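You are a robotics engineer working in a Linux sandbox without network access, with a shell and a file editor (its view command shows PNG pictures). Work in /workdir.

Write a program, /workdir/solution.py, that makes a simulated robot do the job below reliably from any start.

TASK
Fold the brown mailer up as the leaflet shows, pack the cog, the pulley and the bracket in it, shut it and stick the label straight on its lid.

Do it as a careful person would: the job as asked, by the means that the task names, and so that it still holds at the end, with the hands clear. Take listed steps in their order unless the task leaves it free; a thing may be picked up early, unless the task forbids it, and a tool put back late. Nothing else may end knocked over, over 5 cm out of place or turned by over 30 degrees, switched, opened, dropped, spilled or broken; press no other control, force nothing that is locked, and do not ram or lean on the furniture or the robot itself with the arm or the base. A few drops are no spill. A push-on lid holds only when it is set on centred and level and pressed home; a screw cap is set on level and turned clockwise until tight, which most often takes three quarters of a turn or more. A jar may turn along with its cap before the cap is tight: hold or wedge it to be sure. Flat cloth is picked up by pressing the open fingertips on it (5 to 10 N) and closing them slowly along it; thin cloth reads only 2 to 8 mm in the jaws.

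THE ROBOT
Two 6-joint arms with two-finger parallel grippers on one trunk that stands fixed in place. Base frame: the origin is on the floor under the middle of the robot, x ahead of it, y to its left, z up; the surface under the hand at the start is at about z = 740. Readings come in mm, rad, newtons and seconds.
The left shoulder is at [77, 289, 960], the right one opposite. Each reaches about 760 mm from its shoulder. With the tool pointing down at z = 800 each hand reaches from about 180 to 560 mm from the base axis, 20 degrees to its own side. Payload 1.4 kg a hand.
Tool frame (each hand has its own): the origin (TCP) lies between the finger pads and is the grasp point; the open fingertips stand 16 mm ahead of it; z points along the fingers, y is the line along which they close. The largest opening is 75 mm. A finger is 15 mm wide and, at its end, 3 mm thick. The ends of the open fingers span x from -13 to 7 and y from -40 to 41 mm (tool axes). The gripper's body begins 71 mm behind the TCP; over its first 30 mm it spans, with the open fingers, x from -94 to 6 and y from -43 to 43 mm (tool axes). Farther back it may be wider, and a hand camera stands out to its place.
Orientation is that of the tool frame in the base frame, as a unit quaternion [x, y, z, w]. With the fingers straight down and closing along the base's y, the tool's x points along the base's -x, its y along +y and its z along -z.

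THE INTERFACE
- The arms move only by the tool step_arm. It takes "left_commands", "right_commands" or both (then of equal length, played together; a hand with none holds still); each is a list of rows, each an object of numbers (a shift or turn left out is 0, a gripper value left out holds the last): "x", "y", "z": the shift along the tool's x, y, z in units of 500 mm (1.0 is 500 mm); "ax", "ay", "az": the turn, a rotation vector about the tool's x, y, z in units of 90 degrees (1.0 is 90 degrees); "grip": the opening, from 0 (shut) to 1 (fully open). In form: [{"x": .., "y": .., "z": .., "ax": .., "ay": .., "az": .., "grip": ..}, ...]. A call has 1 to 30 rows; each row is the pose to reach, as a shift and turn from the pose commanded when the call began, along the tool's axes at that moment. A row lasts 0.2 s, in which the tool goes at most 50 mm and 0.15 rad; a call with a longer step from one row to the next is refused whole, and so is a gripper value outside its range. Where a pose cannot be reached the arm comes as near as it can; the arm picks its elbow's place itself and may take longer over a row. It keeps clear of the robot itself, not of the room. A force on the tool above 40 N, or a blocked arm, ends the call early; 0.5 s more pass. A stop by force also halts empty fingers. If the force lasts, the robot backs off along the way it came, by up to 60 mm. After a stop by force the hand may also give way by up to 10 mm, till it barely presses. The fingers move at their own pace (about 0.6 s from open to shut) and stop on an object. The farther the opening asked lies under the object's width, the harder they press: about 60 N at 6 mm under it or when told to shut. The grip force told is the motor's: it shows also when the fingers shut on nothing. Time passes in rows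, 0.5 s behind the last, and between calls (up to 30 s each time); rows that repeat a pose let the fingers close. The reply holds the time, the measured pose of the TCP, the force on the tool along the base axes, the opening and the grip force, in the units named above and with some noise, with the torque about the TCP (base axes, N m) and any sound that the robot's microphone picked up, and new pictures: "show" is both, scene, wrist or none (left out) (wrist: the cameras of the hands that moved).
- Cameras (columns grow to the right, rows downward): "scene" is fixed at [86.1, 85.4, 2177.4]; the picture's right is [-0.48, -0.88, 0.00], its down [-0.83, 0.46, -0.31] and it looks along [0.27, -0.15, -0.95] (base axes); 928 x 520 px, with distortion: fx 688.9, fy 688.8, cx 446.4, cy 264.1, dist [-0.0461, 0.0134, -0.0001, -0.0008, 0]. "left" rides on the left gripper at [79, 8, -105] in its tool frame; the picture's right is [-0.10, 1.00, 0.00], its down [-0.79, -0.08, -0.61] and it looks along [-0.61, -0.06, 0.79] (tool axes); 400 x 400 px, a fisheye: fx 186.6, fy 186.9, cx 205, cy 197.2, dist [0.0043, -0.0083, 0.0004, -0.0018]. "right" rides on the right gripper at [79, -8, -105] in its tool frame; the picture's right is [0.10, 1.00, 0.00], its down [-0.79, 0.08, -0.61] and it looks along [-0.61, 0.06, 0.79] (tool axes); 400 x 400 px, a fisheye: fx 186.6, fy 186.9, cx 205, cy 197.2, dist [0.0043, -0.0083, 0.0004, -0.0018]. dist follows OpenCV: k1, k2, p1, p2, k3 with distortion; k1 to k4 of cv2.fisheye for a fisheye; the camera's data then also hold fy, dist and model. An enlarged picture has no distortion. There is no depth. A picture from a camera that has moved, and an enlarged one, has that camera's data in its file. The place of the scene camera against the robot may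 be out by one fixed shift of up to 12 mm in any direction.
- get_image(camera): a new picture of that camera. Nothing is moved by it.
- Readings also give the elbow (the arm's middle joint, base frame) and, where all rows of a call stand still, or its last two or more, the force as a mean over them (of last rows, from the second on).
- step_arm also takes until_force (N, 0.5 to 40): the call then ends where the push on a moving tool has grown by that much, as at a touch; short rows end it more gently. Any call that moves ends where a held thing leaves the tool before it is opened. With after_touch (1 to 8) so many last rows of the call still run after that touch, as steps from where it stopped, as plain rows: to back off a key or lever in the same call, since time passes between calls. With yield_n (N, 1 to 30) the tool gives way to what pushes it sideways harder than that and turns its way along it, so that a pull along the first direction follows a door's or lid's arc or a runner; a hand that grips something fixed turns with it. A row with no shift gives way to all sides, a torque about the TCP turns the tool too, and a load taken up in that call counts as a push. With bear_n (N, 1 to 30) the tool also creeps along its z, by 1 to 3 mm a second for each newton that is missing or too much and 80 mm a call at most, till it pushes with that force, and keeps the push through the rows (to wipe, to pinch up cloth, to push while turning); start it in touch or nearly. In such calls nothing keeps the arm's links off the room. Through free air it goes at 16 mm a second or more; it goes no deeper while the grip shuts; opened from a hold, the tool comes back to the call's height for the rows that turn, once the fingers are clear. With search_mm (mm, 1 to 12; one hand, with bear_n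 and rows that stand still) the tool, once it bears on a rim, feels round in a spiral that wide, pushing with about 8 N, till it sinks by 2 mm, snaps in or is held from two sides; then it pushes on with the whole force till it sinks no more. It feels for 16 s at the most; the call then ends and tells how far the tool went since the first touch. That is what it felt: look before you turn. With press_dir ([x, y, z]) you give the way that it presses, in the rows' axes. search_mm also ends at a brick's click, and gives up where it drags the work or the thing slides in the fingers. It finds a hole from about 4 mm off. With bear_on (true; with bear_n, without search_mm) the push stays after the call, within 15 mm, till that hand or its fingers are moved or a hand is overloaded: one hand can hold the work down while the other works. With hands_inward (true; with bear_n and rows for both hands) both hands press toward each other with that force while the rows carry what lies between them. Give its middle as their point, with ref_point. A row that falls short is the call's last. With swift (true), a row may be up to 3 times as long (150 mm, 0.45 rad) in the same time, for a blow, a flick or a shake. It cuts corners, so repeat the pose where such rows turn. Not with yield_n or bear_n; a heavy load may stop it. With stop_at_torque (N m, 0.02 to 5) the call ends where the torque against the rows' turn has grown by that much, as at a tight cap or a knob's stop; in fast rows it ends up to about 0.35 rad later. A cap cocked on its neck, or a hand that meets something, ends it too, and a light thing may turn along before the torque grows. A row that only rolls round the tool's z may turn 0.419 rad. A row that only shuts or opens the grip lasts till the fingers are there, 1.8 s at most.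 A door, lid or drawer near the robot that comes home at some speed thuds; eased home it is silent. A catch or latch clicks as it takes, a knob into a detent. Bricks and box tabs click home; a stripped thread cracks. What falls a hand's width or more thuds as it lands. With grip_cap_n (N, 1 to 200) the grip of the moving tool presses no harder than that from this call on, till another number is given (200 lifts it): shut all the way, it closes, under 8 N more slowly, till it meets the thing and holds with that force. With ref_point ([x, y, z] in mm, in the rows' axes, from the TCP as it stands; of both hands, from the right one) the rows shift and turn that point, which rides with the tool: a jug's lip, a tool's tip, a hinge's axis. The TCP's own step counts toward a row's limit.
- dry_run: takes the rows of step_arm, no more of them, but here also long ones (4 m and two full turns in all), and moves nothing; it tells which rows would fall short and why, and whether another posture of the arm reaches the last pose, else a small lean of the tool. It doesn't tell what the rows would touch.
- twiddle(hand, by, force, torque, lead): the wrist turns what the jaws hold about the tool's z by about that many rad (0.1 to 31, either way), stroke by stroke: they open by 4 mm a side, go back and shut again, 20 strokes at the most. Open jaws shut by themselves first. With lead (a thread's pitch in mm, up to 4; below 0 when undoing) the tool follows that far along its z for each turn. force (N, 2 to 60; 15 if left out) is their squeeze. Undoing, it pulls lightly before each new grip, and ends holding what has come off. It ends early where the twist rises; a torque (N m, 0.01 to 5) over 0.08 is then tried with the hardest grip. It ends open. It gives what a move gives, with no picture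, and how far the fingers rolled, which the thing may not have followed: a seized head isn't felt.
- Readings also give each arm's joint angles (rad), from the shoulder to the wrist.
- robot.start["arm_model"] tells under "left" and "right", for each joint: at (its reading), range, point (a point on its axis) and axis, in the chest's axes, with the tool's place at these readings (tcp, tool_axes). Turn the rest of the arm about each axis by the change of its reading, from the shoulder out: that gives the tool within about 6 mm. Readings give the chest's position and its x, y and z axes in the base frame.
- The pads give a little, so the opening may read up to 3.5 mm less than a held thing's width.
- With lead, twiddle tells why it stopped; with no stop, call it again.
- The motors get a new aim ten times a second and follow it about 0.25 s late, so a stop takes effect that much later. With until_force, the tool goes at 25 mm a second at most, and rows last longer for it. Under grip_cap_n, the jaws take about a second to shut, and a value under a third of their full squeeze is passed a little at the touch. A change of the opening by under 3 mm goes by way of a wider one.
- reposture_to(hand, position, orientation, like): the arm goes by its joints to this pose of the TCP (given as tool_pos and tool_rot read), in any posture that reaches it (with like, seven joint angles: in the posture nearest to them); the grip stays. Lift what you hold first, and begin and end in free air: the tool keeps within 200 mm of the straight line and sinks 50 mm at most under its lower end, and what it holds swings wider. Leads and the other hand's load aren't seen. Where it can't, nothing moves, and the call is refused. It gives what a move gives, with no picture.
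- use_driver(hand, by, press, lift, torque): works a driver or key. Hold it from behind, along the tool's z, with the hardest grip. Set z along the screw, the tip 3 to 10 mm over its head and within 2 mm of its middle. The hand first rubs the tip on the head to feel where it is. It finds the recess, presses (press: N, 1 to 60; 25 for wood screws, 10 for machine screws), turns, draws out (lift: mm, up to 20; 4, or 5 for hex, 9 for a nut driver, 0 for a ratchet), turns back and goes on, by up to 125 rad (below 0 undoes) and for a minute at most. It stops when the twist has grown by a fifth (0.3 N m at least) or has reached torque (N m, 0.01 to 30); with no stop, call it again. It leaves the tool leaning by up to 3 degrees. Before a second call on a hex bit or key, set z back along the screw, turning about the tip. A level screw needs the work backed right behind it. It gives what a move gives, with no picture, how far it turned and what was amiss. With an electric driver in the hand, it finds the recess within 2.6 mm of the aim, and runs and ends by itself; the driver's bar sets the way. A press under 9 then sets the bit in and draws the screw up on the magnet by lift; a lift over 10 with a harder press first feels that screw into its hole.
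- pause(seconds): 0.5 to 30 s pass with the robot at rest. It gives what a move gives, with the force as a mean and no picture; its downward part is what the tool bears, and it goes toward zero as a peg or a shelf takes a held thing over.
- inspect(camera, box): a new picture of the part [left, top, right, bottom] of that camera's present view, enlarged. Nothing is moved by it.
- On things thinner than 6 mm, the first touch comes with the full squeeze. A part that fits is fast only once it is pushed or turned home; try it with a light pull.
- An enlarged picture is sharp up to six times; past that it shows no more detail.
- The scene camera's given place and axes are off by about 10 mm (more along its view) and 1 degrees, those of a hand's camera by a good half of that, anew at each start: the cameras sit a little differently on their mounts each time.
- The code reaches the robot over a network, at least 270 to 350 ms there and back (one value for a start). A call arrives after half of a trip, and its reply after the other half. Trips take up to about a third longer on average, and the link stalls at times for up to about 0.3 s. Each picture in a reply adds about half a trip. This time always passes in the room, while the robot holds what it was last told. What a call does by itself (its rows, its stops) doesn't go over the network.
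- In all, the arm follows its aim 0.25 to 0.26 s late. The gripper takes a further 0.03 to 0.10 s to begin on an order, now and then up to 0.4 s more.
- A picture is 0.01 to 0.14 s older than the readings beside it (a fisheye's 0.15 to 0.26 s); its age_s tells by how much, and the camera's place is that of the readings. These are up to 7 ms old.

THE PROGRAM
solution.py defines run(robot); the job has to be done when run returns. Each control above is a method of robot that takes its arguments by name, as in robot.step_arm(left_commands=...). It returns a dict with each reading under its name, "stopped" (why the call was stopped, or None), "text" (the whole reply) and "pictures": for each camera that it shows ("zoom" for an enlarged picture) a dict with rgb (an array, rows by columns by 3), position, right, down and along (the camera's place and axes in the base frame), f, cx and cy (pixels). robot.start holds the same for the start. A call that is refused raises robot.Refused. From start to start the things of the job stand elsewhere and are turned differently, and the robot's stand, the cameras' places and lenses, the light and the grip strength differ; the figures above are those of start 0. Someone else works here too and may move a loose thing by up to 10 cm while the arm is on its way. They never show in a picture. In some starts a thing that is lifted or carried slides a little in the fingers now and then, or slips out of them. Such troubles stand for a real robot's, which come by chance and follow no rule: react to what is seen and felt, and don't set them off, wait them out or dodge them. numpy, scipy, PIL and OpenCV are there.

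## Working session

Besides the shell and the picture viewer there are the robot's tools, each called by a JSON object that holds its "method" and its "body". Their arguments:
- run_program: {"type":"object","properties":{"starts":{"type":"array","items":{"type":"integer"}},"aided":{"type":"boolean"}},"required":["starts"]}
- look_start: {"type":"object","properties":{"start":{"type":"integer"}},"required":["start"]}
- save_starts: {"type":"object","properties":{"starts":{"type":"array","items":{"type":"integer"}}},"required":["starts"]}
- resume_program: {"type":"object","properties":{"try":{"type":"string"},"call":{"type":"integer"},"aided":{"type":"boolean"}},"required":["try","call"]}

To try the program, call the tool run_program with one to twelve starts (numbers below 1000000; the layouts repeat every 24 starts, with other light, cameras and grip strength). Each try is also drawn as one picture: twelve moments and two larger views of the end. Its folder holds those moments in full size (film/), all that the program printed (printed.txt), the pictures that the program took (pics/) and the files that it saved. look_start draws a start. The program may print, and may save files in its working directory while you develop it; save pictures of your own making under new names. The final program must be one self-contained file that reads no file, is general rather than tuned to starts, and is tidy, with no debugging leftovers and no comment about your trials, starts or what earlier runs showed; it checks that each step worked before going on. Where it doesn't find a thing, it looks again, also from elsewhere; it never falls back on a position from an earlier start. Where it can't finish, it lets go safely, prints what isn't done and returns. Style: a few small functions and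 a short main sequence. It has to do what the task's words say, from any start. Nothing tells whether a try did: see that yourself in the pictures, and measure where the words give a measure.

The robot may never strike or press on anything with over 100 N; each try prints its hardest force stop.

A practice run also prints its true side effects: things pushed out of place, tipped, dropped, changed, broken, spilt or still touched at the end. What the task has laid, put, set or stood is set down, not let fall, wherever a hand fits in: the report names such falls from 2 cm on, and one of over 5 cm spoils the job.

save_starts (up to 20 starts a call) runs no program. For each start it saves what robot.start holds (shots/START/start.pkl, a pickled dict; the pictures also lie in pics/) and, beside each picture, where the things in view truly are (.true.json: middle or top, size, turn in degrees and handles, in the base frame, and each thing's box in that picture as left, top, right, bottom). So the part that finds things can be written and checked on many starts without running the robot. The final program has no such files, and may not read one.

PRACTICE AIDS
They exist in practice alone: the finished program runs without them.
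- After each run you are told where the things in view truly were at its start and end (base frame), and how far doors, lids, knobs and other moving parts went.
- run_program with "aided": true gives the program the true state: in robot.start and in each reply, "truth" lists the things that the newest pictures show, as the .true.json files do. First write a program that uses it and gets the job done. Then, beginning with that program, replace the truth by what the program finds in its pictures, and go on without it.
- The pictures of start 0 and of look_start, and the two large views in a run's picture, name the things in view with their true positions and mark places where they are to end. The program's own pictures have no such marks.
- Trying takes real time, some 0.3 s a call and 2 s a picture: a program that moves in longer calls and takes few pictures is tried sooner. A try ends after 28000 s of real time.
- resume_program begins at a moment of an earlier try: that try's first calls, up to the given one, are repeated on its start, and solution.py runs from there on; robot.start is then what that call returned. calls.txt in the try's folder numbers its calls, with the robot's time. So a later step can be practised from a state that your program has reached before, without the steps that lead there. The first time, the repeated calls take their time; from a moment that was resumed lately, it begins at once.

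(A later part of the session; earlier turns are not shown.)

```bash
cd /workdir; cat dev/kin.py dev/box.py
```

```text
import cv2
import numpy as np
from scipy.spatial.transform import Rotation as Rot

# ---------------------------------------------------------------- geometry
HANDS = ('left', 'right')
SIDE = {'left': 1.0, 'right': -1.0}
EX, EY, EZ = np.eye(3)
TABLE = 740.0
TIP = np.array([0.0, 0.0, 16.0])            # middle of the shut fingertips, tool frame


NOTES = [print]  #D
def note(*a): NOTES[0](*a)  #D
def vec(*v):
    return np.array(v, float)


def unit(v):
    v = np.asarray(v, float)
    return v / np.linalg.norm(v, axis=-1, keepdims=True)


def rotation(rotvec):
    return cv2.Rodrigues(np.asarray(rotvec, float))[0]


def rotvec(R):
    half = vec(R[2, 1] - R[1, 2], R[0, 2] - R[2, 0], R[1, 0] - R[0, 1]) / 2
    sin, cos = np.linalg.norm(half), (np.trace(R) - 1) / 2
    return half * np.arctan2(sin, cos) / max(sin, 1e-30) if cos > -0.99 else Rot.from_matrix(R).as_rotvec()


def turn(axis, degrees):
    return rotation(np.asarray(axis, float) * np.radians(degrees))


def frame(R=np.eye(3), p=(0, 0, 0)):
    T = np.eye(4)
    T[:3, :3], T[:3, 3] = R, p
    return T


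def shift(*p):
    return frame(p=p)


def planar(x, y, yaw, z=0.0):
    return frame(turn(EZ, yaw), (x, y, z))


def table_pose(x, y, yaw=0.0):
    return planar(x, y, yaw, TABLE)


def yaw_of(T):
    return np.degrees(np.arctan2(T[1, 0], T[0, 0]))


def inverse(T):
    return frame(T[:3, :3].T, -T[:3, :3].T @ T[:3, 3])


def apply(T, points):
    return np.asarray(points, float) @ T[:3, :3].T + T[:3, 3]


def about(point, axis, degrees):
    R = turn(axis, degrees)
    return frame(R, point - R @ point)


def nudge(six):
    return frame(rotation(six[3:6]), six[:3])


def blend(A, B, t):
    R = A[:3, :3] @ rotation(t * rotvec(A[:3, :3].T @ B[:3, :3]))
    return frame(R, A[:3, 3] + t * (B[:3, 3] - A[:3, 3]))


def aim(z, x):
    """Tool axes with the fingers along z and the camera side as near to x as can be."""
    z = unit(z)
    x = unit(np.asarray(x, float) - z * np.dot(x, z))
    return np.column_stack([x, np.cross(z, x), z])


def wrap(degrees, period=360.0):
    return (degrees + period / 2) % period - period / 2


# ---------------------------------------------------------------- arm kinematics
Q_REST = vec(0, 0, np.pi / 2, np.pi / 2, np.pi / 2, 0)
Q_LOW = vec(-2.583, -1.536, 0.42, -1.536, 0.035, -2.059)
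Q_HIGH = vec(3.019, 2.059, 3.054, 1.536, 3.107, 2.059)


def chain(hand, q):
    """Frames of the six links and of the fingertips at joint angles q."""
    s = SIDE[hand]
    y = 300 * s
    joints = (((60, y, 919), -s * EZ), ((80, y, 960), EY), ((80, y, 1224), EY),
              ((325, y, 1284), EY), ((325, y, 1210), s * EX), ((325, y, 1175), s * EZ))
    T, points, axes = np.eye(4), [], []
    for (p, axis), angle in zip(joints, np.degrees(q - Q_REST)):
        points.append(apply(T, p))
        axes.append(T[:3, :3] @ axis)
        T = T @ about(vec(*p), axis, angle)
    tips = T @ frame(np.diag([-1.0, 1, -1]), (281, y, 1043.7 - TIP[2]))
    return np.array(points), np.array(axes), tips


def jacobian(points, axes, p):
    return np.vstack([np.cross(axes, p - points).T, axes.T])


def solve_arm(hand, T, q=None, room=0.03):
    """Joint angles that put the fingertips at T, and their margin (rad) to the ends of their ranges.
    Where a joint would run out of room the hand leans instead, and the lean is taken off the margin."""
    if q is None:
        d = T[:3, 3] - 170 * T[:3, 2] - 44 * T[:3, 0] - vec(60, 300 * SIDE[hand], 0)
        q = vec(-SIDE[hand] * np.arctan2(d[1], d[0]), 0.6, 1.6, 0.8, np.pi / 2, 0)
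        q[5] = -SIDE[hand] * rotvec(chain(hand, q)[2][:3, :3].T @ aim(chain(hand, q)[2][:3, 2], T[:3, 0]))[2]
    scale, low, high = vec(30, 30, 30, 1, 1, 1), Q_LOW + room, Q_HIGH - room
    for _ in range(40):
        q = np.clip(q, low, high)
        points, axes, now = chain(hand, q)
        error = np.r_[T[:3, 3] - now[:3, 3], rotvec(T[:3, :3] @ now[:3, :3].T)] / scale
        J = jacobian(points, axes, now[:3, 3]) / scale[:, None]
        for _ in range(3):
            step = np.linalg.solve(J.T @ J + (1e-3 + 0.3 * np.linalg.norm(error)) * np.eye(6), J.T @ error)
            at_end = np.where(step < 0, q <= low, q >= high) * np.abs(step)
            if not at_end.any():
                break
            J[:, at_end.argmax()] = 0
        if np.abs(step).max() < 1e-4:
            break
        q = q + step / max(1.0, np.abs(step).max() / 0.4)
    return q, min((q - Q_LOW).min(), (Q_HIGH - q).min()) - np.linalg.norm(error)
from kin import *
import cv2
from scipy.optimize import least_squares

# ---------------------------------------------------------------- the mailer
# Box frame: origin on the table under the middle of the floor panel, x to the right wall, y to the lid.
CARD = 2.8
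HALF_LENGTH, HALF_DEPTH, WALL = 93.2, 51.5, 68.0
EAR_FOLD, WING_FOLD, LID_FOLD, TUCK_FOLD = 89.9, 82.2, 119.5, 219.3


def mirrored(points, sx, sy):
    points = np.array(points, float) * (sx, sy)
    return points if sx * sy > 0 else points[::-1]


def both_halves(right_half):
    return np.vstack([right_half, mirrored(right_half, -1, 1)])


def cut_panels():
    """Each panel of the flat blank: its parent, a point on its crease, the crease's axis and its outline."""
    ear = [(89.9, 54.4), (133, 54.4), (136.8, 58), (136.8, 100.9), (112.5, 115.3), (89.9, 116.9)]
    wing = [(82.2, 121.6), (91.4, 122.7), (101.2, 126.1), (111.2, 132.1), (120.9, 140), (130.5, 150.5),
            (140.4, 163.6), (140.4, 190.8), (82.2, 212.1)]
    notch = [(0, -108.2), (6, -109.3), (9.6, -113), (10.9, -119.3)]
    panels = {
        'floor': (None, None, None, both_halves([(HALF_LENGTH, -HALF_DEPTH), (HALF_LENGTH, HALF_DEPTH)])),
        'front': ('floor', (0, -HALF_DEPTH), -EX, both_halves(notch + [(90.5, -119.3), (90.5, -HALF_DEPTH)])[:-1]),
        'back': ('floor', (0, HALF_DEPTH), EX, both_halves([(90.5, HALF_DEPTH), (90.5, LID_FOLD)])),
        'lid': ('back', (0, LID_FOLD), EX, both_halves([(WING_FOLD, LID_FOLD), (WING_FOLD, TUCK_FOLD)])),
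        'tuck': ('lid', (0, TUCK_FOLD), EX, both_halves(
            [(77, TUCK_FOLD), (77, 256.6), (75.4, 266), (69.8, 274.6), (61.4, 280.2), (51.6, 282.1)])),
    }
    for s, side in ((-1, 'left'), (1, 'right')):
        def add(name, parent, fold, outline, sy=1):
            panels[f'{side} {name}'] = (parent, (s * fold, 0), -s * EY, mirrored(outline, s, sy))
        add('front ear', 'front', EAR_FOLD, ear, -1)
        add('back ear', 'back', EAR_FOLD, ear)
        add('outer', 'floor', HALF_LENGTH, [(93.2, -52.7), (161.3, -52.7), (161.3, 52.7), (93.2, 52.7)])
        add('top', f'{side} outer', 161.3, [(161.3, -49), (168.1, -48.7), (168.1, 48.7), (161.3, 49)])
        add('inner', f'{side} top', 168.1, [(168.1, -48.7), (232.5, -45.6), (232.5, -9.7), (235.4, -8.4),
                                            (235.4, 8.4), (232.5, 9.7), (232.5, 45.6), (168.1, 48.7)])
        add('wing', 'lid', WING_FOLD, wing)
    return panels


PANELS = cut_panels()


def panel_frames(folds):
    """Where each panel's flat coordinates go, in the box frame, with the creases at these angles."""
    frames = {'floor': np.eye(4)}
    for name, (parent, point, axis, _) in list(PANELS.items())[1:]:
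        frames[name] = frames[parent] @ about(vec(*point, CARD / 2), axis, folds.get(name, 0.0))
    return frames


def paint(polygons, shape):
    mask = np.zeros(shape, np.uint8)
    for polygon in polygons:
        cv2.fillPoly(mask, [np.int32(np.clip(polygon, -1e4, 1e4) * 16)], 1, shift=4)
    return mask


PANEL_MAP = np.max([(i + 1) * paint([2 * panel[3] + 600], (1200, 1200)) for i, panel in enumerate(PANELS.values())], 0)


def panel_at(points):
    """The number of the panel at each point of the flat blank, or -1 beside it."""
    cells = np.clip(np.rint(2 * points + 600), 0, 1199).astype(int)
    return PANEL_MAP[cells[:, 1], cells[:, 0]].astype(int) - 1


def rim(outline, step):
    """Points spread along a counter-clockwise outline, and their outward normals."""
    points, normals = [], []
    for a, b in zip(outline, np.roll(outline, -1, 0)):
        n = int(np.linalg.norm(b - a) / step)
        for t in (np.arange(n) + 0.5) / max(n, 1):
            points.append(a + t * (b - a))
            normals.append(unit((b[1] - a[1], a[0] - b[0])))
    return np.reshape(points, (-1, 2)), np.reshape(normals, (-1, 2))


def raised(points, z=0.0):
    return np.column_stack([points, np.full(len(points), z)])


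RIMS = {name: [raised(points) for points in rim(panel[3], 5)] for name, panel in PANELS.items()}


def faces_of(folds):
    """Both faces of every panel, as polygons in the box frame."""
    return [apply(T, raised(PANELS[name][3], z)) for name, T in panel_frames(folds).items() for z in (0, CARD)]


def surroundings(pose, folds, margin=60):
    corners = apply(pose, np.vstack(faces_of(folds)))
    return np.vstack([corners + margin * way for way in (EX, -EX, EY, -EY)])
```

```bash
cd /workdir; cat dev/cam.py dev/arm.py
```

```text
from box import *

# ---------------------------------------------------------------- pictures
class View:
    """A picture with its lens and the pose of its camera."""

    def __init__(self, picture, pose=None):
        self.rgb = picture['rgb'].astype(np.float32)
        self.focal = vec(picture['f'], picture.get('fy', picture['f']))
        self.centre = vec(picture['cx'], picture['cy'])
        self.dist = np.asarray(picture.get('dist', np.zeros(5)), float)
        self.fisheye = picture.get('model') == 'fisheye'
        axes = np.column_stack([picture[k] for k in ('right', 'down', 'along')])
        self.pose = frame(Rot.from_matrix(axes).as_matrix(), picture['position']) if pose is None else pose

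    def project(self, points):
        p = apply(inverse(self.pose), points)
        k = self.dist
        if self.fisheye:
            r = np.hypot(p[..., 0], p[..., 1]) + 1e-9
            a = np.arctan2(r, p[..., 2])
            a2 = np.minimum(a * a, 1.8)
            xy = p[..., :2] * (a * (1 + a2 * (k[0] + a2 * (k[1] + a2 * (k[2] + a2 * k[3])))) / r)[..., None]
        else:
            x, y = p[..., 0] / p[..., 2], p[..., 1] / p[..., 2]
            r2 = np.minimum(x * x + y * y, 3.0)
            s = 1 + r2 * (k[0] + r2 * (k[1] + r2 * k[4]))
            xy = np.stack([x * s + 2 * k[2] * x * y + k[3] * (r2 + 2 * x * x),
                           y * s + k[2] * (r2 + 2 * y * y) + 2 * k[3] * x * y], -1)
        return xy * self.focal + self.centre

    def holds(self, pixels, margin=3):
        size = vec(*self.rgb.shape[1::-1])
        inside = np.all((pixels >= margin) & (pixels <= size - 1 - margin), -1)
        if self.fisheye:
            inside &= np.linalg.norm(pixels - self.centre, axis=-1) < size[0] / 2 - margin
        return inside

    def chroma(self, blur=0.8):
        log = np.log(cv2.GaussianBlur(self.rgb, (0, 0), blur) + 4)
        return log[..., :2] - log[..., 1:]


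def sample(image, pixels):
    return cv2.remap(image, np.float32(pixels), None, cv2.INTER_LINEAR, borderMode=cv2.BORDER_REPLICATE)


def across(view, points, along):
    """Pixels of points on an edge, and the picture's directions across it."""
    at = view.project(points)
    t = view.project(points + 0.5 * along) - at
    return at, unit(np.column_stack([t[:, 1], -t[:, 0]]) + 1e-9)


def step_along(score, at, normals, reach, width):
    """Where along each line a score map falls from high to low, and how clearly."""
    s = np.arange(-reach - width, reach + width + 0.01, 0.5)
    total = np.cumsum(sample(score, at[:, None] + normals[:, None] * s[None, :, None]), 1)
    w = int(2 * width)
    drop = (2 * total[:, w:-w] - total[:, :-2 * w] - total[:, 2 * w:]) / w
    return peak(drop, s[w:-w] + 0.25)


def peak(rows, s):
    i = np.clip(rows.argmax(1), 1, rows.shape[1] - 2)
    a, b, c = (rows[np.arange(len(rows)), i + d] for d in (-1, 0, 1))
    shift = np.clip(0.5 * (a - c) / np.minimum(a - 2 * b + c, -1e-9), -1, 1)
    return s[i] + shift * (s[1] - s[0]), np.where((b >= a) & (b >= c), b, 0.0)


def sharpest(view, at, normals, reach):
    """Where along each line the colour changes most, and by how much."""
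    s = np.arange(-reach - 1, reach + 1.01, 0.5)
    line = sample(view.rgb, at[:, None] + normals[:, None] * s[None, :, None])
    change = np.linalg.norm(line[:, 4:] - line[:, :-4], axis=2) / (np.linalg.norm(line.mean(1), axis=1)[:, None] + 20)
    return peak(change, s[2:-2])


class Chart:
    """A picture laid on a square patch of a plane."""

    def __init__(self, view, plane, radius, cell):
        self.plane, self.cell, self.middle = plane, cell, int(radius / cell)
        ticks = np.arange(-self.middle, self.middle + 1) * cell
        self.points = apply(plane, np.stack(np.meshgrid(ticks, ticks, 0), -1)[:, :, 0])
        self.pixels = view.project(self.points)
        self.seen = view.holds(self.pixels)
        self.eye = apply(inverse(plane), view.pose[:3, 3])

    def of(self, image):
        return sample(np.float32(image), self.pixels) * self.seen

    def cells(self, points):
        rays = apply(inverse(self.plane), points) - self.eye
        return (self.eye - rays * self.eye[2] / rays[..., 2:])[..., :2] / self.cell + self.middle

    def cover(self, faces, pose):
        return paint([self.cells(apply(pose, face)) for face in faces], self.seen.shape)

    def match(self, score, faces, pose, yaws, pull=0.0):
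        """Turn a body by one of these angles and shift it along the plane to where it covers the best score.
        Gives that pose and the mean score. Each mm and degree away from the given pose costs pull."""
        best = (-np.inf, pose)
        for yaw in yaws:
            turned = pose @ frame(turn(EZ, yaw))
            polygons = [self.cells(apply(turned, face)) for face in faces]
            corner = np.floor(np.vstack(polygons).min(0))
            stencil = paint([p - corner for p in polygons], np.int32(np.vstack(polygons).max(0) - corner + 2)[::-1])
            pad = max(stencil.shape) // 2
            means = cv2.matchTemplate(np.pad(score, pad), np.float32(stencil / stencil.sum()), cv2.TM_CCORR)
            shifts = (np.dstack(np.indices(means.shape)[::-1]) - pad - corner) * self.cell
            means = means - pull * (np.linalg.norm(shifts, axis=-1) + abs(yaw))
            if means.max() > best[0]:
                best = means.max(), frame(p=self.plane[:3, :2] @ shifts.reshape(-1, 2)[means.argmax()]) @ turned
        return best[::-1]


def card_map(view, pose):
    """1 where the picture shows card, -1 where it shows the table's wood, 0 elsewhere. Both are to be seen round pose."""
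    red, yellow = np.moveaxis(view.chroma(), -1, 0)
    hue, warmth, chart = red - 0.6 * yellow, red + yellow, Chart(view, pose, 280, 3)
    near = (chart.of(warmth) > 0.25) & (chart.of(view.rgb[..., 0]) > 70)
    if near.sum() < 200:
        return np.zeros_like(hue)
    hues = chart.of(hue)[near]
    card, wood = np.percentile(hues, (4, 90))
    for _ in range(4):
        card, wood = np.median(hues[hues < (card + wood) / 2]), np.median(hues[hues >= (card + wood) / 2])
    excess = (card + wood) / 2 - hue
    warm = (warmth > 0.62 * np.median(chart.of(warmth)[near])) & (np.abs(excess) < 0.2) & (view.rgb[..., 0] > 30)
    return np.float32(np.clip(excess / (0.3 * (wood - card)), -1, 1) * warm)


def outline_in(view, card, pose, folds, reach):
    """The mailer's outline against the table: for each point its panel, its place on the flat blank, the pixel where
    it shows within reach of where it should, and the direction across the edge there."""
    frames = [pose @ T for T in panel_frames(folds).values()]
    rims = [(i, points + z * EZ, outward) for i, (points, outward) in enumerate(RIMS.values()) for z in (0, CARD)]
    shown = [across(view, apply(frames[i], points), np.cross(EZ, outward) @ frames[i][:3, :3].T) for i, points, outward in rims]
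    polygons = [at for at, _ in shown] if view.fisheye else [view.project(apply(pose, face)) for face in faces_of(folds)]
    mask = np.float32(paint(polygons, card.shape))
    panels = np.concatenate([np.full(len(points), i) for i, points, _ in rims] * 2)
    points, at = np.vstack([points for _, points, _ in rims] * 2), np.vstack([at for at, _ in shown] * 2)
    normals = np.vstack([sign * n for sign in (1, -1) for _, n in shown])
    beyond = sample(mask, at[:, None] + normals[:, None] * np.linspace(1.7, reach + 4, 8)[None, :, None])
    offset, clear = step_along(card, at, normals, reach, max(3, reach // 2))
    found = at + normals * offset[:, None]
    if reach <= 4:
        offset, change = sharpest(view, found, normals, 1.5)
        found = found + normals * (offset * (change > 0))[:, None]
    good = (beyond.max(1) < 0.5) & (clear > 1.15) & view.holds(found, 6)
    return panels[good], points[good], found[good], normals[good]


def outline_errors(view, outline, pose, folds):
    panels, points, found, normals = outline
    frames = np.array(list(panel_frames(folds).values()))[panels]
    points = np.einsum('nij,nj->ni', frames[:, :3, :3], points) + frames[:, :3, 3]
    return np.sum((view.project(apply(pose, points)) - found) * normals, 1)


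def fit_outline(view, card, state, x, reaches):
    """Adjust x, which counts in standard deviations, till the mailer's state(x), its pose and folds, fits the picture.
    Also tells how many points of its outline then agree."""
    for reach in reaches:
        outline = outline_in(view, card, *state(x), reach)
        if not len(outline[0]):
            return x, 0
        def errors(x):
            e = outline_errors(view, outline, *state(x)) / (reach / 6)
            return np.r_[np.sign(e) * np.sqrt(np.log1p(e * e)), x]
        x = least_squares(errors, x, max_nfev=6).x
    return x, np.sum(np.abs(outline_errors(view, outline, *state(x))) < reach / 2.5)


def place_camera(view, blank):
    """Move the view's camera till the flat blank at this pose fits the picture. Tells how many points agree."""
    def state(x):
        return view.pose @ nudge(x * vec(12, 12, 12, .08, .08, .08)) @ inverse(view.pose) @ rough, {}
    card, chart = card_map(view, blank), Chart(view, blank, 380, 5)
    rough = chart.match(chart.of(card), faces_of({}), blank, range(-9, 10, 3))[0]
    x, agree = fit_outline(view, card, state, np.zeros(6), (24, 16, 12, 8, 6, 4, 3, 3))
    view.pose = blank @ inverse(state(x)[0]) @ view.pose
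    return agree
from cam import *
import re
from typing import NamedTuple

# ---------------------------------------------------------------- the arms
OPEN = 75.0
STIFFNESS = vec(80, 80, 80, 10, 10, 10)             # N m a radian
MOST_GIVE = 112.0                                   # mm; an arm farther from its command counts as blocked
FRICTION = vec(.004, .007, .004, .004, .004, .004)  # rad by which a joint trails its command
# Prior spread of an arm's errors: its base, joint zeros, sag under gravity, play, and the camera's mount.
ERROR_SPREAD = np.array([[4, 4, 4, .012, .015, .012], [.012, .012, .012, .04, .03, .03],
                         [0, .001, .001, .005, .005, 0], [0, 0, 0, .002, .002, 0], [6, 6, 8, .008, .008, .008]])


class Failed(Exception):
    """A step that could not be brought about."""


def require(condition, trouble):
    if not condition:
        raise Failed(trouble)


def attempts(trouble, count=3):
    """Counts the attempts at a step. A loop that uses them all up has failed."""
    yield from range(count)
    raise Failed(trouble)


def repeat(trouble, step, *arguments):
    """Take a step till it tells that it has worked."""
    for _ in attempts(trouble):
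        if step(*arguments):
            return


def gravity_torques(hand, q):
    points, axes, tips = chain(hand, q)
    centres = np.array([points[0], (points[1] + points[2]) / 2, (points[2] + points[3]) / 2, points[4], points[5],
                        apply(tips, (-44, 0, -85))])
    weights = vec(0, 1.47, 0.98, 0.47, 0.4, 0.75) * 9.81e-3
    arms = np.array([weights[j:] @ (centres[j:] - points[j]) for j in range(6)])
    return arms[:, 0] * axes[:, 1] - arms[:, 1] * axes[:, 0]


def true_tips(hand, q, errors, load=None):
    """Where the fingertips really are when the motors read q."""
    load = gravity_torques(hand, q) if load is None else load
    foot = frame(p=(60, 300 * SIDE[hand], 900))
    bent = q + errors[1] + errors[2] * load + errors[3] * np.tanh(load / 0.1)
    return foot @ nudge(errors[0]) @ inverse(foot) @ chain(hand, bent)[2]


class Step(NamedTuple):
    """A point of a path: the fingertips' pose, the jaws' opening, the push (N, base axes), the part of the hand
    that pushes (fingertip frame) and a twist that goes with the push (N mm). None keeps the last."""
    pose: np.ndarray = None
    grip: float = None
    push: np.ndarray = None
    part: np.ndarray = None
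    twist: np.ndarray = None


FREE = np.zeros(3)
SHUT = (Step(grip=0), Step(), Step())


class Hand:
    """One arm: its calibration, its last command and its last readings. Poses are those of the fingertips."""
    twist = FREE  #D

    def __init__(self, name, start):
        self.name, self.side = name, SIDE[name]
        self.errors = np.zeros_like(ERROR_SPREAD)
        self.friction = FRICTION
        self.read(start)
        self.lens = View(start['pictures'][name])
        self.mount = inverse(self.reading) @ self.lens.pose
        self.grip = self.opening
        self.anchor(self.q, True)

    def read(self, reply):
        def get(key):
            return reply[f'{self.name}_{key}']
        self.reading = frame(Rot.from_quat(get('tool_rot')).as_matrix(), get('tool_pos')) @ frame(p=TIP)
        self.q = solve_arm(self.name, self.reading, np.delete(get('joint angles'), 2), -1)[0]
        self.opening = get('opening')
        self.force = np.array(reply.get(f'{self.name}_mean force', get('ft_force')))

    def anchor(self, q, adrift=False):
        """Take these angles as the command. After a stop it is known only roughly: the hand is adrift."""
        self.goal_q = self.command_q = q
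        self.push = self.part = self.twist = FREE
        self.lead, self.adrift = np.zeros(6), adrift

    @property
    def pose(self):
        return true_tips(self.name, self.q, self.errors)

    @property
    def goal(self):
        return true_tips(self.name, self.goal_q, self.errors)

    @property
    def camera(self):
        return self.pose @ self.mount @ nudge(self.errors[4])

    def joints(self, T, q=None):
        """The motor angles at which the fingertips really are at T, and their margin to the joints' ends."""
        if q is None:
            q = solve_arm(self.name, T)[0]
        for _ in range(2):
            q, margin = solve_arm(self.name, chain(self.name, q)[2] @ inverse(true_tips(self.name, q, self.errors)) @ T, q)
        return q, margin

    def step(self, row=None):
        """The step that a planned row stands for, or the present command."""
        if row is None:
            return Step(self.goal, self.grip, self.push, self.part, self.twist)
        return Step(true_tips(self.name, row[:6], self.errors), row[6], *row[7:].reshape(3, 3))

    def is_free(self):
        return not self.push.any() and self.opening < self.grip + 1 and self.goal[2, 3] > TABLE + 90

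    def holds_card(self):
        return 1 < self.opening < 9

    def plan(self, path, speed):
        """One (motor angles, opening, push, part, twist) a row along a path of steps, at this speed (mm a second)."""
        rows, now, q = [], self.step(), self.goal_q
        for to in path:
            to = to if isinstance(to, Step) else Step(to)
            to = Step(*(a if b is None else b for a, b in zip(now if to.push is None else now._replace(part=FREE, twist=FREE), to)))
            now = now if now.push.any() else now._replace(part=to.part)
            strain = np.linalg.norm(to.push - now.push)
            angle = np.linalg.norm(rotvec(now.pose[:3, :3].T @ to.pose[:3, :3])) + 0.025 * strain
            length = np.linalg.norm(to.pose[:3, 3] - now.pose[:3, 3]) + 2 * strain
            n = int(max(max(length, 80 * angle) / (0.2 * speed), angle / 0.1, abs(to.grip - now.grip) / min(25, 0.2 * speed))) + 1
            for t in np.arange(1, n + 1) / n:
                q, margin = self.joints(blend(now.pose, to.pose, t), q)
                if margin < -0.22:
                    raise Failed(f'the {self.name} arm cannot reach {np.round(to.pose[:3, 3])} {q.round(2)}')
                rows.append(np.hstack([q, *(a + t * (b - a) for a, b in zip(now[1:], to[1:]))]))
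            now = to
        return rows

    def advance(self, row):
        """Take up a planned row. The command runs ahead of it by the joints' friction and by their give under the push."""
        q, self.grip, (self.push, self.part, self.twist) = row[:6], row[6], row[7:].reshape(3, 3)
        self.lead = np.clip(self.lead + 3 * (q - self.goal_q), -self.friction, self.friction)
        points, axes, tips = chain(self.name, q)
        give = np.r_[self.push, self.twist] @ jacobian(points, axes, apply(tips, self.part)) / 1000 / STIFFNESS
        give /= max(1.0, np.linalg.norm(jacobian(points, axes, apply(tips, -TIP))[:3] @ give) / MOST_GIVE)
        self.goal_q, self.command_q = q, np.clip(q + self.lead + give, Q_LOW + 0.005, Q_HIGH - 0.005)

    def commands(self, rows):
        def tcp():
            return chain(self.name, self.command_q)[2] @ frame(p=-TIP)
        origin, commands = inverse(tcp()), []
        for row in rows:
            jaws = {} if row[6] == self.grip else {'grip': float(np.clip(row[6] / OPEN, 0, 1))}
            self.advance(row)
            T = origin @ tcp()
            values = [*T[:3, 3] / 500, *rotvec(T[:3, :3]) / (np.pi / 2)]
            commands.append(dict(zip(('x', 'y', 'z', 'ax', 'ay', 'az'), map(float, values)), **jaws))
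        return commands


class Rig:
    """The robot with both hands and the scene camera, in the frame of the table."""
    jolts = 0  #D

    def __init__(self, robot):
        self.robot = robot
        self.left, self.right = self.hands = [Hand(name, robot.start) for name in HANDS]
        self.scene = View(robot.start['pictures']['scene'])
        self.scene_error, self.clicks, self.jolts = np.eye(4), 0, 0

    def take(self, reply):
        self.clicks += 'click' in reply['text']
        self.jolts += bool(reply['stopped']) and 'left the tool' not in reply['stopped']
        for hand in self.hands:
            hand.read(reply)
        return reply

    def move(self, hand, *path, **options):
        return self.move_both({hand: path}, **options)

    def move_both(self, paths, speed=150, loose=True, **options):
        """Follow one path for each hand, all ending together. Tells whether they were followed to the end.
        Where the jaws are only loose round the work, losing touch with it is no reason to stop."""
        plans = {hand: hand.plan(path, speed) for hand, path in paths.items()}
        n = max(map(len, plans.values()))
        plans = {hand: [plan[((i + 1) * len(plan) - 1) // n] for i in range(n)] for hand, plan in plans.items()}
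        first, jolts = 0, self.jolts
        while first < n:
            rows = {f'{hand.name}_commands': hand.commands(plan[first:first + 30]) for hand, plan in plans.items()}
            resting = {hand: hand.q for hand in self.hands if hand not in plans}
            reply = self.take(self.robot.step_arm(**rows, **options))
            if not reply['stopped'] and 'out of reach' not in reply['text']:
                first += 30
                continue
            first += int(re.search(r'row (\d+)', reply['stopped'] or reply['text'])[1])
            holding = {hand: [hand.step()] for hand in resting}
            for hand in self.hands:
                if reply['stopped'] or f'{hand.name} hand out of reach' in reply['text']:
                    hand.anchor(resting.get(hand, hand.q), True)
            while True:
                if not loose or self.jolts > jolts + 1 or first > n:
                    return False
                if self.move_both({**holding, **{hand: [hand.step(plan[first - 1])] for hand, plan in plans.items()}}, loose=False):
                    break
                first += 1
        for hand in plans:
            if hand.adrift and hand.is_free():
                self.jump(hand, hand.goal)
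        return True

    def jump(self, hand, T):
        """Go through free air by the joints."""
        q = max(hand.joints(T, hand.goal_q), hand.joints(T), key=lambda way: round(way[1], 2))[0]
        tcp = chain(hand.name, q)[2] @ frame(p=-TIP)
        self.take(self.robot.reposture_to(hand=hand.name, position=tcp[:3, 3].tolist(),
                                          orientation=Rot.from_matrix(tcp[:3, :3]).as_quat().tolist(),
                                          like=np.insert(q, 2, 0).tolist()))
        hand.anchor(q)

    def wait(self, seconds=0.5):
        self.take(self.robot.pause(seconds=seconds))

    def hand_view(self, hand, points=None):
        """A picture from a hand's camera, enlarged to these points if any are given."""
        hand.lens.pose = hand.reading @ hand.mount
        return self.view(hand.name, hand.lens, hand.camera @ inverse(hand.lens.pose), points)

    def scene_view(self, points=None):
        return self.view('scene', self.scene, self.scene_error, points)

    def view(self, camera, whole, error, points):
        if points is None:
            view = View(self.robot.get_image(camera=camera)['pictures'][camera])
        else:
            pixels, size = whole.project(apply(inverse(error), points)), vec(*whole.rgb.shape[1::-1])
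            low = np.clip(pixels.min(0), 0, size - 30)
            box = [int(v) for v in (*low, *np.clip(pixels.max(0), low + 30, size))]
            view = View(self.robot.inspect(camera=camera, box=box)['pictures']['zoom'])
        view.pose = error @ view.pose
        return view
```

```bash
cd /workdir; cat dev/calib.py dev/fold.py dev/table.py
```

```text
from arm import *

# ---------------------------------------------------------------- calibration
FINGER_ENDS = np.array([(5.5, -38.7, -0.4), (5.5, 38.7, -0.4)])


def finger_ends(view, tips):
    """Pixels of the ends of the two open fingers."""
    grey = cv2.GaussianBlur(view.rgb[..., 0], (0, 0), 0.7)
    found = []
    for end in FINGER_ENDS:
        at, root = view.project(apply(tips, [end, end + vec(0, np.sign(end[1]) * 6, -45)]))
        size = np.linalg.norm(at - root)
        rows, columns = np.indices(grey.shape)
        pixels = np.stack([columns, rows], -1)
        near = np.linalg.norm(pixels - at, axis=-1) < size
        dark, light = np.percentile(grey[near], (3, 60))
        _, parts, stats, _ = cv2.connectedComponentsWithStats(np.uint8(near & (grey < (dark + light) / 2)))
        finger = pixels[parts == 1 + stats[1:, cv2.CC_STAT_AREA].argmax()]
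        way = (at - root) / size
        reach = finger @ way
        last = finger[reach > reach.max() - size / 12].mean(0)
        found.append(last + way * (reach.max() + 0.4 - last @ way))
    return np.array(found)


def fit_arms(sights, blank):
    """Fit the arms' errors to what their cameras saw: (motor angles, the view posed against the blank, the pixels of
    the fingertips) for each picture. Gives the blank's pose as the arms have it."""
    size = ERROR_SPREAD.size
    loads = {hand: [gravity_torques(hand.name, q) for q, _, _ in seen] for hand, seen in sights.items()}
    fingers = {hand: np.median([pixels for _, _, pixels in seen], 0) for hand, seen in sights.items()}
    known = {}

    def tips_for(hand, errors):
        key = (hand.name, errors[:4].tobytes())
        if key not in known:
            known[key] = [true_tips(hand.name, q, errors, load) for (q, _, _), load in zip(sights[hand], loads[hand])]
        return known[key]

    def unpack(x):
        return blank @ planar(*x[:3]) @ inverse(blank), x[3:].reshape(-1, *ERROR_SPREAD.shape) * ERROR_SPREAD

    def residuals(x):
        moved, all_errors = unpack(x)
        out = [x[3:]]
        for hand, errors in zip(sights, all_errors):
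            unmount = inverse(hand.mount @ nudge(errors[4]))
            for tips, (_, view, _) in zip(tips_for(hand, errors), sights[hand]):
                gap = inverse(tips) @ moved @ view.pose @ unmount
                out += [gap[:3, 3] / 0.7, rotvec(gap[:3, :3]) / 0.003]
            out.append((view.project(apply(view.pose @ unmount, FINGER_ENDS)) - fingers[hand]).ravel() / 0.3)
        return np.concatenate(out)

    fit = least_squares(residuals, np.zeros(3 + len(sights) * size), loss='soft_l1', f_scale=2, max_nfev=15)
    fit_arms.res = fit.fun[2 * size:]  #D
    moved, all_errors = unpack(fit.x)
    for hand, errors in zip(sights, all_errors):
        hand.errors = errors
    return moved @ blank


def posture(point, heading, pitch=0.0, bank=0.0, part=(0, 0, 0)):
    """A pose of the right hand: camera toward heading, leaning that way by pitch and to the right of it by bank.
    This part of the hand (fingertip frame) lies at the point."""
    axes = turn(EZ, heading) @ turn(EY, pitch) @ turn(EX, bank) @ np.diag([1.0, -1, -1])
    return frame(axes, point) @ frame(p=-vec(*part))


def pointing(point, azimuth, dip, roll, part=(0, 0, 0)):
    """A pose of the right hand: fingers toward azimuth, dipping by dip, the camera rolled from below toward the left."""
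    axes = turn(EZ, azimuth) @ turn(EY, dip) @ turn(EX, roll) @ aim(EX, -EZ)
    return frame(axes, point) @ frame(p=-vec(*part))


def for_hand(hand, pose):
    """A pose given for the right hand in the box frame, mirrored if it is the left hand that takes it."""
    return np.diag([-hand.side, 1, 1, 1]) @ pose @ np.diag([1, -hand.side, 1, 1])


def park(rig, hand):
    rig.jump(hand, posture((200, 560 * hand.side, TABLE + 240), 180))


VIEWPOINTS = [posture((170, 0, 110), -90), posture((150, -40, 100), -90, 42, -30), posture((50, -70, 100), -90, 38, 10),
              posture((-20, 0, 110), -82, 12, -43), posture((50, -40, 100), 0, 30, 10), pointing((110, 55, 110), 165, 50, 100),
              posture((55, 110, 80), 0, 35), pointing((120, 55, 90), 168, 36, -40), pointing((110, -40, 80), 175, 48, -25),
              posture((170, 20, 90), -90, -20, -40), posture((70, -50, 70), -75, 22, -22), posture((85, 0, 60), -90, 35)]


def calibrate(rig, blank, count):
    """Look at the flat blank from several postures to learn where hands and cameras truly are. Gives its pose."""
    sights = {hand: [] for hand in rig.hands}
    place = table_pose(*np.clip(blank[:2, 3], (380, -30), (430, 70)), -90)
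    before = rig.scene_view(surroundings(blank, {}))
    place_camera(before, blank)
    for hand in rig.hands:
        rig.move(hand, Step(grip=OPEN))
        for pose in VIEWPOINTS:
            if len(sights[hand]) == count:
                break
            rig.jump(hand, place @ for_hand(hand, pose))
            rig.wait()
            view = rig.hand_view(hand)
            fingers = finger_ends(view, hand.pose)
            if place_camera(view, blank) > 110:
                sights[hand].append((hand.q, view, fingers))
        park(rig, hand)
        if len(sights[hand]) < 0.6 * count:
            raise Failed(f'the {hand.name} camera does not see the blank')
    after = rig.scene_view(surroundings(blank, {}))
    place_camera(after, blank)
    if np.linalg.norm(apply(before.pose @ inverse(after.pose), blank[:3, 3]) - blank[:3, 3]) > 3:
        raise Failed('the blank moved while it was looked at')
    found = fit_arms(sights, blank)
    view = rig.scene_view(surroundings(found, {}))
    given = view.pose
    place_camera(view, found)
    rig.scene_error = view.pose @ inverse(given) @ rig.scene_error
    note('calibrated', [len(s) for s in sights.values()], fit_arms.res.std(), np.abs(fit_arms.res).max())  #D
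    return found
from calib import *

# ---------------------------------------------------------------- handling the mailer
def arc(centre, radius, degrees, start, toward=EZ):
    return vec(*centre) + radius * (np.cos(np.radians(degrees)) * start + np.sin(np.radians(degrees)) * toward)


def sweep(first, last, step=10.0):
    return np.linspace(first, last, int(abs(last - first) / step) + 2)


def folded(panels, points, folds):
    frames = np.array(list(panel_frames(folds).values()))[panels]
    return np.einsum('nij,nj->ni', frames[:, :3, :3], points) + frames[:, :3, 3]


def visible_edges(eye, folds):
    """Points on the cut edges and sharp creases that an eye (box frame) sees: their panels, and their places and
    directions on the flat blank."""
    names, edges = list(PANELS) + ['nothing'], []
    for i, (name, (points, outward)) in enumerate(RIMS.items()):
        creases = {PANELS[name][0]: name, **{child: child for child in folds if PANELS[child][0] == name}}
        sharp = [abs(folds.get(creases.get(names[j]), 90)) > 45 for j in panel_at(points + outward)]
        edges += [(np.full(sum(sharp), i), points[sharp] + z * EZ, np.cross(EZ, outward[sharp])) for z in (0, CARD)]
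    panels, points, along = map(np.concatenate, zip(*edges))
    places, seen = folded(panels, points, folds), np.ones(len(points), bool)
    for i, T in enumerate(panel_frames(folds).values()):
        start = apply(inverse(T), places)
        rays = unit(apply(inverse(T), eye) - start)
        for z in (0, CARD):
            way = (z - start[:, 2:]) / rays[:, 2:]
            seen &= (way[:, 0] < 2) | (panel_at(start + way * rays) != i)
    return panels[seen], points[seen], along[seen]


def climb(strengths, slopes, x, tries):
    """The change of x (in standard deviations) that shifts most edge points, at these slopes, onto strong places."""
    random, rows, middle = np.random.default_rng(0), np.arange(len(slopes)), strengths.shape[1] // 2
    steps = np.vstack([0 * x, random.normal(size=(tries - 1, len(x))) - x])
    ways = np.vstack([np.eye(len(x)), np.linalg.svd(slopes, full_matrices=False)[2]])
    for span, blur in ((2.5, 5), (1.5, 3), (0.4, 1.5)):
        near = np.max([np.roll(strengths, d, 1) * np.exp(-0.5 * (d / blur) ** 2) for d in range(-12, 13)], 0)
        for way in ways:
            options = steps[:, None] + span * np.linspace(-1, 1, 15)[:, None] * np.abs(np.linspace(-1, 1, 15))[:, None] * way
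            cells = np.clip(2 * options @ slopes.T + middle + 0.5, 0, 2 * middle).astype(int)
            scores = near[rows, cells].sum(-1) - 1.2 * np.sum((x + options) ** 2, -1)
            steps = options[np.arange(tries), scores.argmax(1)]
    return steps[scores.max(1).argmax()]


class Tracker:
    """Fits the mailer's edges to one picture."""

    def __init__(self, view):
        self.view, self.light = view, np.log(cv2.GaussianBlur(view.rgb, (0, 0), 0.7) + 25)
        warmth = view.chroma().sum(-1)
        grey = cv2.morphologyEx(np.uint8(warmth < 0.45 * np.percentile(warmth, 70)), cv2.MORPH_OPEN, np.ones((4, 4)))
        self.arms = np.float32(cv2.dilate(grey, np.ones((9, 9))))

    def profiles(self, pose, folds, reach):
        """The edge points that should show, the picture's direction across each, how like an edge the picture is at
        each half pixel that way, and which points no arm hides."""
        panels, points, along = visible_edges(apply(inverse(pose), self.view.pose[:3, 3]), folds)
        places, ahead = (apply(pose, folded(panels, p, folds)) for p in (points, points + along))
        at, normals = across(self.view, places, ahead - places)
        lines = at[:, None] + normals[:, None] * np.arange(-reach, reach + 0.1, 0.5)[:, None]
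        light = sum(sample(self.light, lines + d * normals[:, None, ::-1] * (1, -1)) for d in range(-3, 4)) / 7
        change = np.linalg.norm(np.gradient(light, axis=1), axis=2)
        change -= cv2.morphologyEx(change, cv2.MORPH_OPEN, np.ones((1, 13)))
        clear = (sample(self.arms, lines) < 0.5) & self.view.holds(lines)
        return panels, points, normals, clear * change ** 2 / (change ** 2 + 0.025 ** 2), clear[:, 2 * reach]

    def evidence(self, pose, folds):
        """How many edge points show where they should, and how many are missing."""
        *_, strengths, clear = self.profiles(pose, folds, 7)
        shown = strengths[:, 10:19].max(1) > 0.4
        return vec(np.sum(clear & shown), np.sum(clear & ~shown))

    def fit(self, pose, folds, bent):
        def state(x):
            return pose @ planar(*x[:3] * (6, 6, 3)), {name: folds[name] + d * (10 if name in bent else 4) for name, d in zip(folds, x[3:])}
        def pixels(x):
            at, angles = state(x)
            return self.view.project(apply(at, folded(panels, points, angles)))
        x = np.zeros(3 + len(folds))
        for tries in (12, 4, 1):
            panels, points, normals, strengths, _ = self.profiles(*state(x), 50)
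            moves = np.array([pixels(x + 0.1 * d) for d in np.eye(len(x))]) - pixels(x)
            x = x + climb(strengths, np.sum(moves * normals, -1).T / 0.1, x, tries)
        return state(x)

    def find(self, pose, folds, bent):
        """The pose and folds that fit best, where the bent creases may be far from the given angles.
        Also gives the share of edge points that then show."""
        expected = folds
        pose, folds = self.fit(pose, folds, bent)
        for name in bent:
            def rating(angle):
                return self.evidence(pose, {**folds, name: angle}) @ (1, -1) - abs(angle - expected[name]) / 6
            angles = folds[name] + np.arange(-90, 41, 5 if 'ear' in name else 3)
            angle = max(angles[angles > (-40 if 'ear' in name else -5)], key=rating, default=0.0)
            if abs(angle - folds[name]) > 8:
                pose, folds = self.fit(pose, {**folds, name: angle}, bent)
        shown, missing = self.evidence(pose, folds)
        return pose, folds, shown / (shown + missing + 15)


class Mailer:
    """The mailer as it was last seen: its pose and the angles of its creases. Moves the hands in its frame."""

    def __init__(self, rig):
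        self.rig, self.table, self.pose, self.folds = rig, None, None, dict.fromkeys(list(PANELS)[1:], 0.0)

    def path(self, hand, steps):
        """Steps given for the right hand in the box frame, as this hand has to take them."""
        axes = self.pose[:3, :3] * (-hand.side, 1, 1)
        maps = (lambda pose: self.pose @ for_hand(hand, pose), float, lambda push: axes @ push,
                lambda part: vec(1, -hand.side, 1) * part, lambda twist: -hand.side * axes @ twist)
        steps = [step if isinstance(step, Step) else Step(step) for step in steps]
        return [Step(*(None if value is None else to_hand(value) for to_hand, value in zip(maps, step))) for step in steps]

    def move(self, hand, *steps, **options):
        return self.rig.move(hand, *self.path(hand, steps), **options)

    def move_both(self, paths, **options):
        return self.rig.move_both({hand: self.path(hand, steps) for hand, steps in paths.items()}, **options)

    def press(self, hand, pose, grip, force, height=25):
        self.move(hand, Step(frame(p=height * EZ) @ pose, grip))
        self.move(hand, pose, Step(push=-force * EZ), speed=60)

    def release(self, hand, height=40):
        self.rig.move(hand, Step(push=FREE), frame(p=height * EZ) @ hand.goal, speed=100)

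    def look(self, hand=None, **expected):
        """Find the mailer and the angles of its creases again, from above or with a hand's camera.
        The creases named have been bent to about the given angles."""
        bent = {name.replace('_', ' '): angle for name, angle in expected.items()}
        self.folds.update(bent)
        near = surroundings(self.pose, self.folds, 40)
        fits = [Tracker(self.rig.hand_view(hand, near) if hand else self.rig.scene_view(near)).find(self.pose, self.folds, bent)]
        if fits[0][2] < 0.68:
            view = self.rig.scene_view(surroundings(self.pose, self.folds, 130))
            chart = Chart(view, self.pose, 480, 3)
            rough = chart.match(chart.of(card_map(view, self.pose)), faces_of(self.folds), self.pose, range(-48, 49, 3), 0.0002)[0]
            fits.append(Tracker(self.rig.scene_view(surroundings(rough, self.folds, 40))).find(rough, self.folds, bent))
        self.pose, self.folds, share = max(fits, key=lambda fit: fit[2])
        self.seen = share  #D
        require(share > 0.55, 'the mailer is not to be seen as it should be')

    def has_stayed(self):
        """Look again, and tell whether the mailer is still where it was thought to be."""
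        before = self.pose
        self.look()
        return np.linalg.norm(self.pose[:3, 3] - before[:3, 3]) < 12 and abs(yaw_of(inverse(before) @ self.pose)) < 7

    def is_bent(self, hand, name, angle, least):
        """Whether a crease that was bent to this angle shows at least so much, from above or else to the hand's camera."""
        for camera in (None, hand):
            self.look(camera, **{name: angle})
            if self.folds[name] > least:
                return True
        return False
from parts import *

# ---------------------------------------------------------------- the place to work
BLANK_MIDDLE, BLANK_RADIUS = vec(0, 45, 0), 252
# What the hands and the mailer sweep at the height of the things on the table (box frame).
FLAT_ROOM = both_halves([(250, -200), (296, -25), (296, 100), (240, 150), (150, 200), (77, 282)])
UPRIGHT_ROOM = both_halves([(265, -200), (310, -125), (318, 45), (330, 75), (326, 125), (245, 150), (150, 200)])
FEEDER = both_halves([(30, -40), (60, -16), (60, 102)])     # with the label that juts out from it, in the label's frame
LOW_ROOM = both_halves([(262, -50), (285, 50), (285, 130)])


def distances(mask):
    """From each cell to the edge of a mask, below 0 inside it."""
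    return cv2.distanceTransform(np.uint8(mask == 0), cv2.DIST_L2, 5) - cv2.distanceTransform(np.uint8(mask > 0), cv2.DIST_L2, 5)


class Table:
    """The table as the scene camera shows it, and the places chosen on it for the flat blank and for the box."""

    def __init__(self, view, blank, places, label):
        self.chart = chart = Chart(view, table_pose(500, 0), 640, 4)
        card, light = chart.of(card_map(view, blank)), chart.of(view.rgb[..., 0])
        x, y = chart.points[..., 0], chart.points[..., 1]
        wood = cv2.morphologyEx(np.uint8((card < 0) & (light > 0.68 * np.median(light[card < 0]))), cv2.MORPH_OPEN, np.ones((3, 3)))
        self.front, self.left = x[0, wood.sum(0) > 0.35 * wood.sum(0).max()].min(), y[wood.sum(1) > 0.3 * wood.sum(1).max(), 0].max()
        loose = chart.cover(faces_of({}), blank) + sum(chart.cover([raised(circle(34), 8)], pose) for pose in places)
        busy = (card == 0) & chart.seen & (x > self.front + 30) & (y < self.left - 12) & (distances(loose) > 2)
        busy = cv2.morphologyEx(np.uint8(busy), cv2.MORPH_OPEN, np.ones((4, 4)))
        busy = cv2.morphologyEx(busy, cv2.MORPH_CLOSE, np.ones((9, 9))) + chart.cover([raised(FEEDER, TABLE - label[2, 3])], label)
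        self.room = chart.cell * distances(busy)
        self.flat = self.station(375, 100, rim(FLAT_ROOM, 10)[0])
        self.upright = self.station(405, 75, rim(UPRIGHT_ROOM, 10)[0])
        way = apply(self.flat, BLANK_MIDDLE) - apply(blank, BLANK_MIDDLE)
        swept = sum(chart.cover(faces_of({}), shift(*t * way) @ blank) for t in np.linspace(0, 1, 9))
        swept += chart.cover([raised(circle(BLANK_RADIUS + 12, BLANK_MIDDLE[:2])), raised(LOW_ROOM)], self.flat)
        self.aside = chart.cell * distances(swept + chart.cover([raised(LOW_ROOM)], self.upright))

    def at(self, values, points):
        return sample(values, self.chart.cells(points).reshape(1, -1, 2)).min()

    def station(self, best_x, inset, outline):
        """The place nearest to best_x that is at least inset from the table's edge and has room for the outline."""
        def cost(pose):
            lack = max(0, 14 - self.at(self.room, apply(pose, raised(outline)))) + max(0, self.front + inset - pose[0, 3])
            return abs(pose[0, 3] - best_x) + 0.3 * abs(pose[1, 3] - 25) + 4 * lack
        return min((table_pose(x, y, -90) for x in range(best_x - 15, 445, 5) for y in range(0, 126, 5)), key=cost)

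    def is_aside(self, pose, margin):
        p = pose[:3, 3]
        return min(self.at(self.aside, p), self.at(self.room, p) - 15, p[0] - self.front, self.left - p[1]) > margin


def slide(box, target, force=9.0):
    """Press both hands on the flat blank, either side of its middle, and slide it toward a pose."""
    rig, start, end = box.rig, box.pose @ shift(*BLANK_MIDDLE), target @ shift(*BLANK_MIDDLE)
    def spot(hand):
        spots = [hand.side * radius * blend(start, end, 0.5)[1, :3] for radius in (110, 100, 120, 130, 90, 80)]
        return next((p for p in spots if panel_at(circle(14, (BLANK_MIDDLE + p)[:2])).min() >= 0), spots[-1])
    def step(hand, t, height=2.0, press=force):
        at, ahead = (apply(blend(start, end, u), spot(hand) + height * EZ) for u in (t, t + 0.01))
        return Step(frame(aim((0.25, -0.3 * hand.side, -1), (-1, hand.side, 0)), at), 0.0, press * (0.55 * unit(ahead - at) - EZ))
    for hand in rig.hands:
        if hand.goal[2, 3] > TABLE + 150:
            rig.jump(hand, step(hand, 0, 120).pose)
    rig.move_both({hand: [step(hand, 0, 30, 0)] for hand in rig.hands})
    rig.move_both({hand: [step(hand, 0, press=0), Step(push=-force * EZ)] for hand in rig.hands}, speed=50)
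    rig.move_both({hand: [step(hand, t) for t in np.linspace(0, 1, 7)] for hand in rig.hands}, speed=60)
    rig.move_both({hand: [Step(push=-force * EZ), Step(push=FREE), step(hand, 1, 30, 0)] for hand in rig.hands}, speed=80)
    box.pose = target


def bring_blank(box, station):
    """Slide the flat blank to its station and turn it there till its lid points away from the robot."""
    middle = apply(station, BLANK_MIDDLE)
    for _ in range(14):
        box.look()
        off, yaw = np.linalg.norm(apply(box.pose, BLANK_MIDDLE) - middle), wrap(yaw_of(box.pose) - yaw_of(station))
        if off < 8 and abs(yaw) < 4:
            return
        slide(box, about(middle, EZ, yaw if off > 22 else yaw - np.clip(yaw, -62, 62)) @ station)
    raise Failed('the blank does not slide to its place')
```

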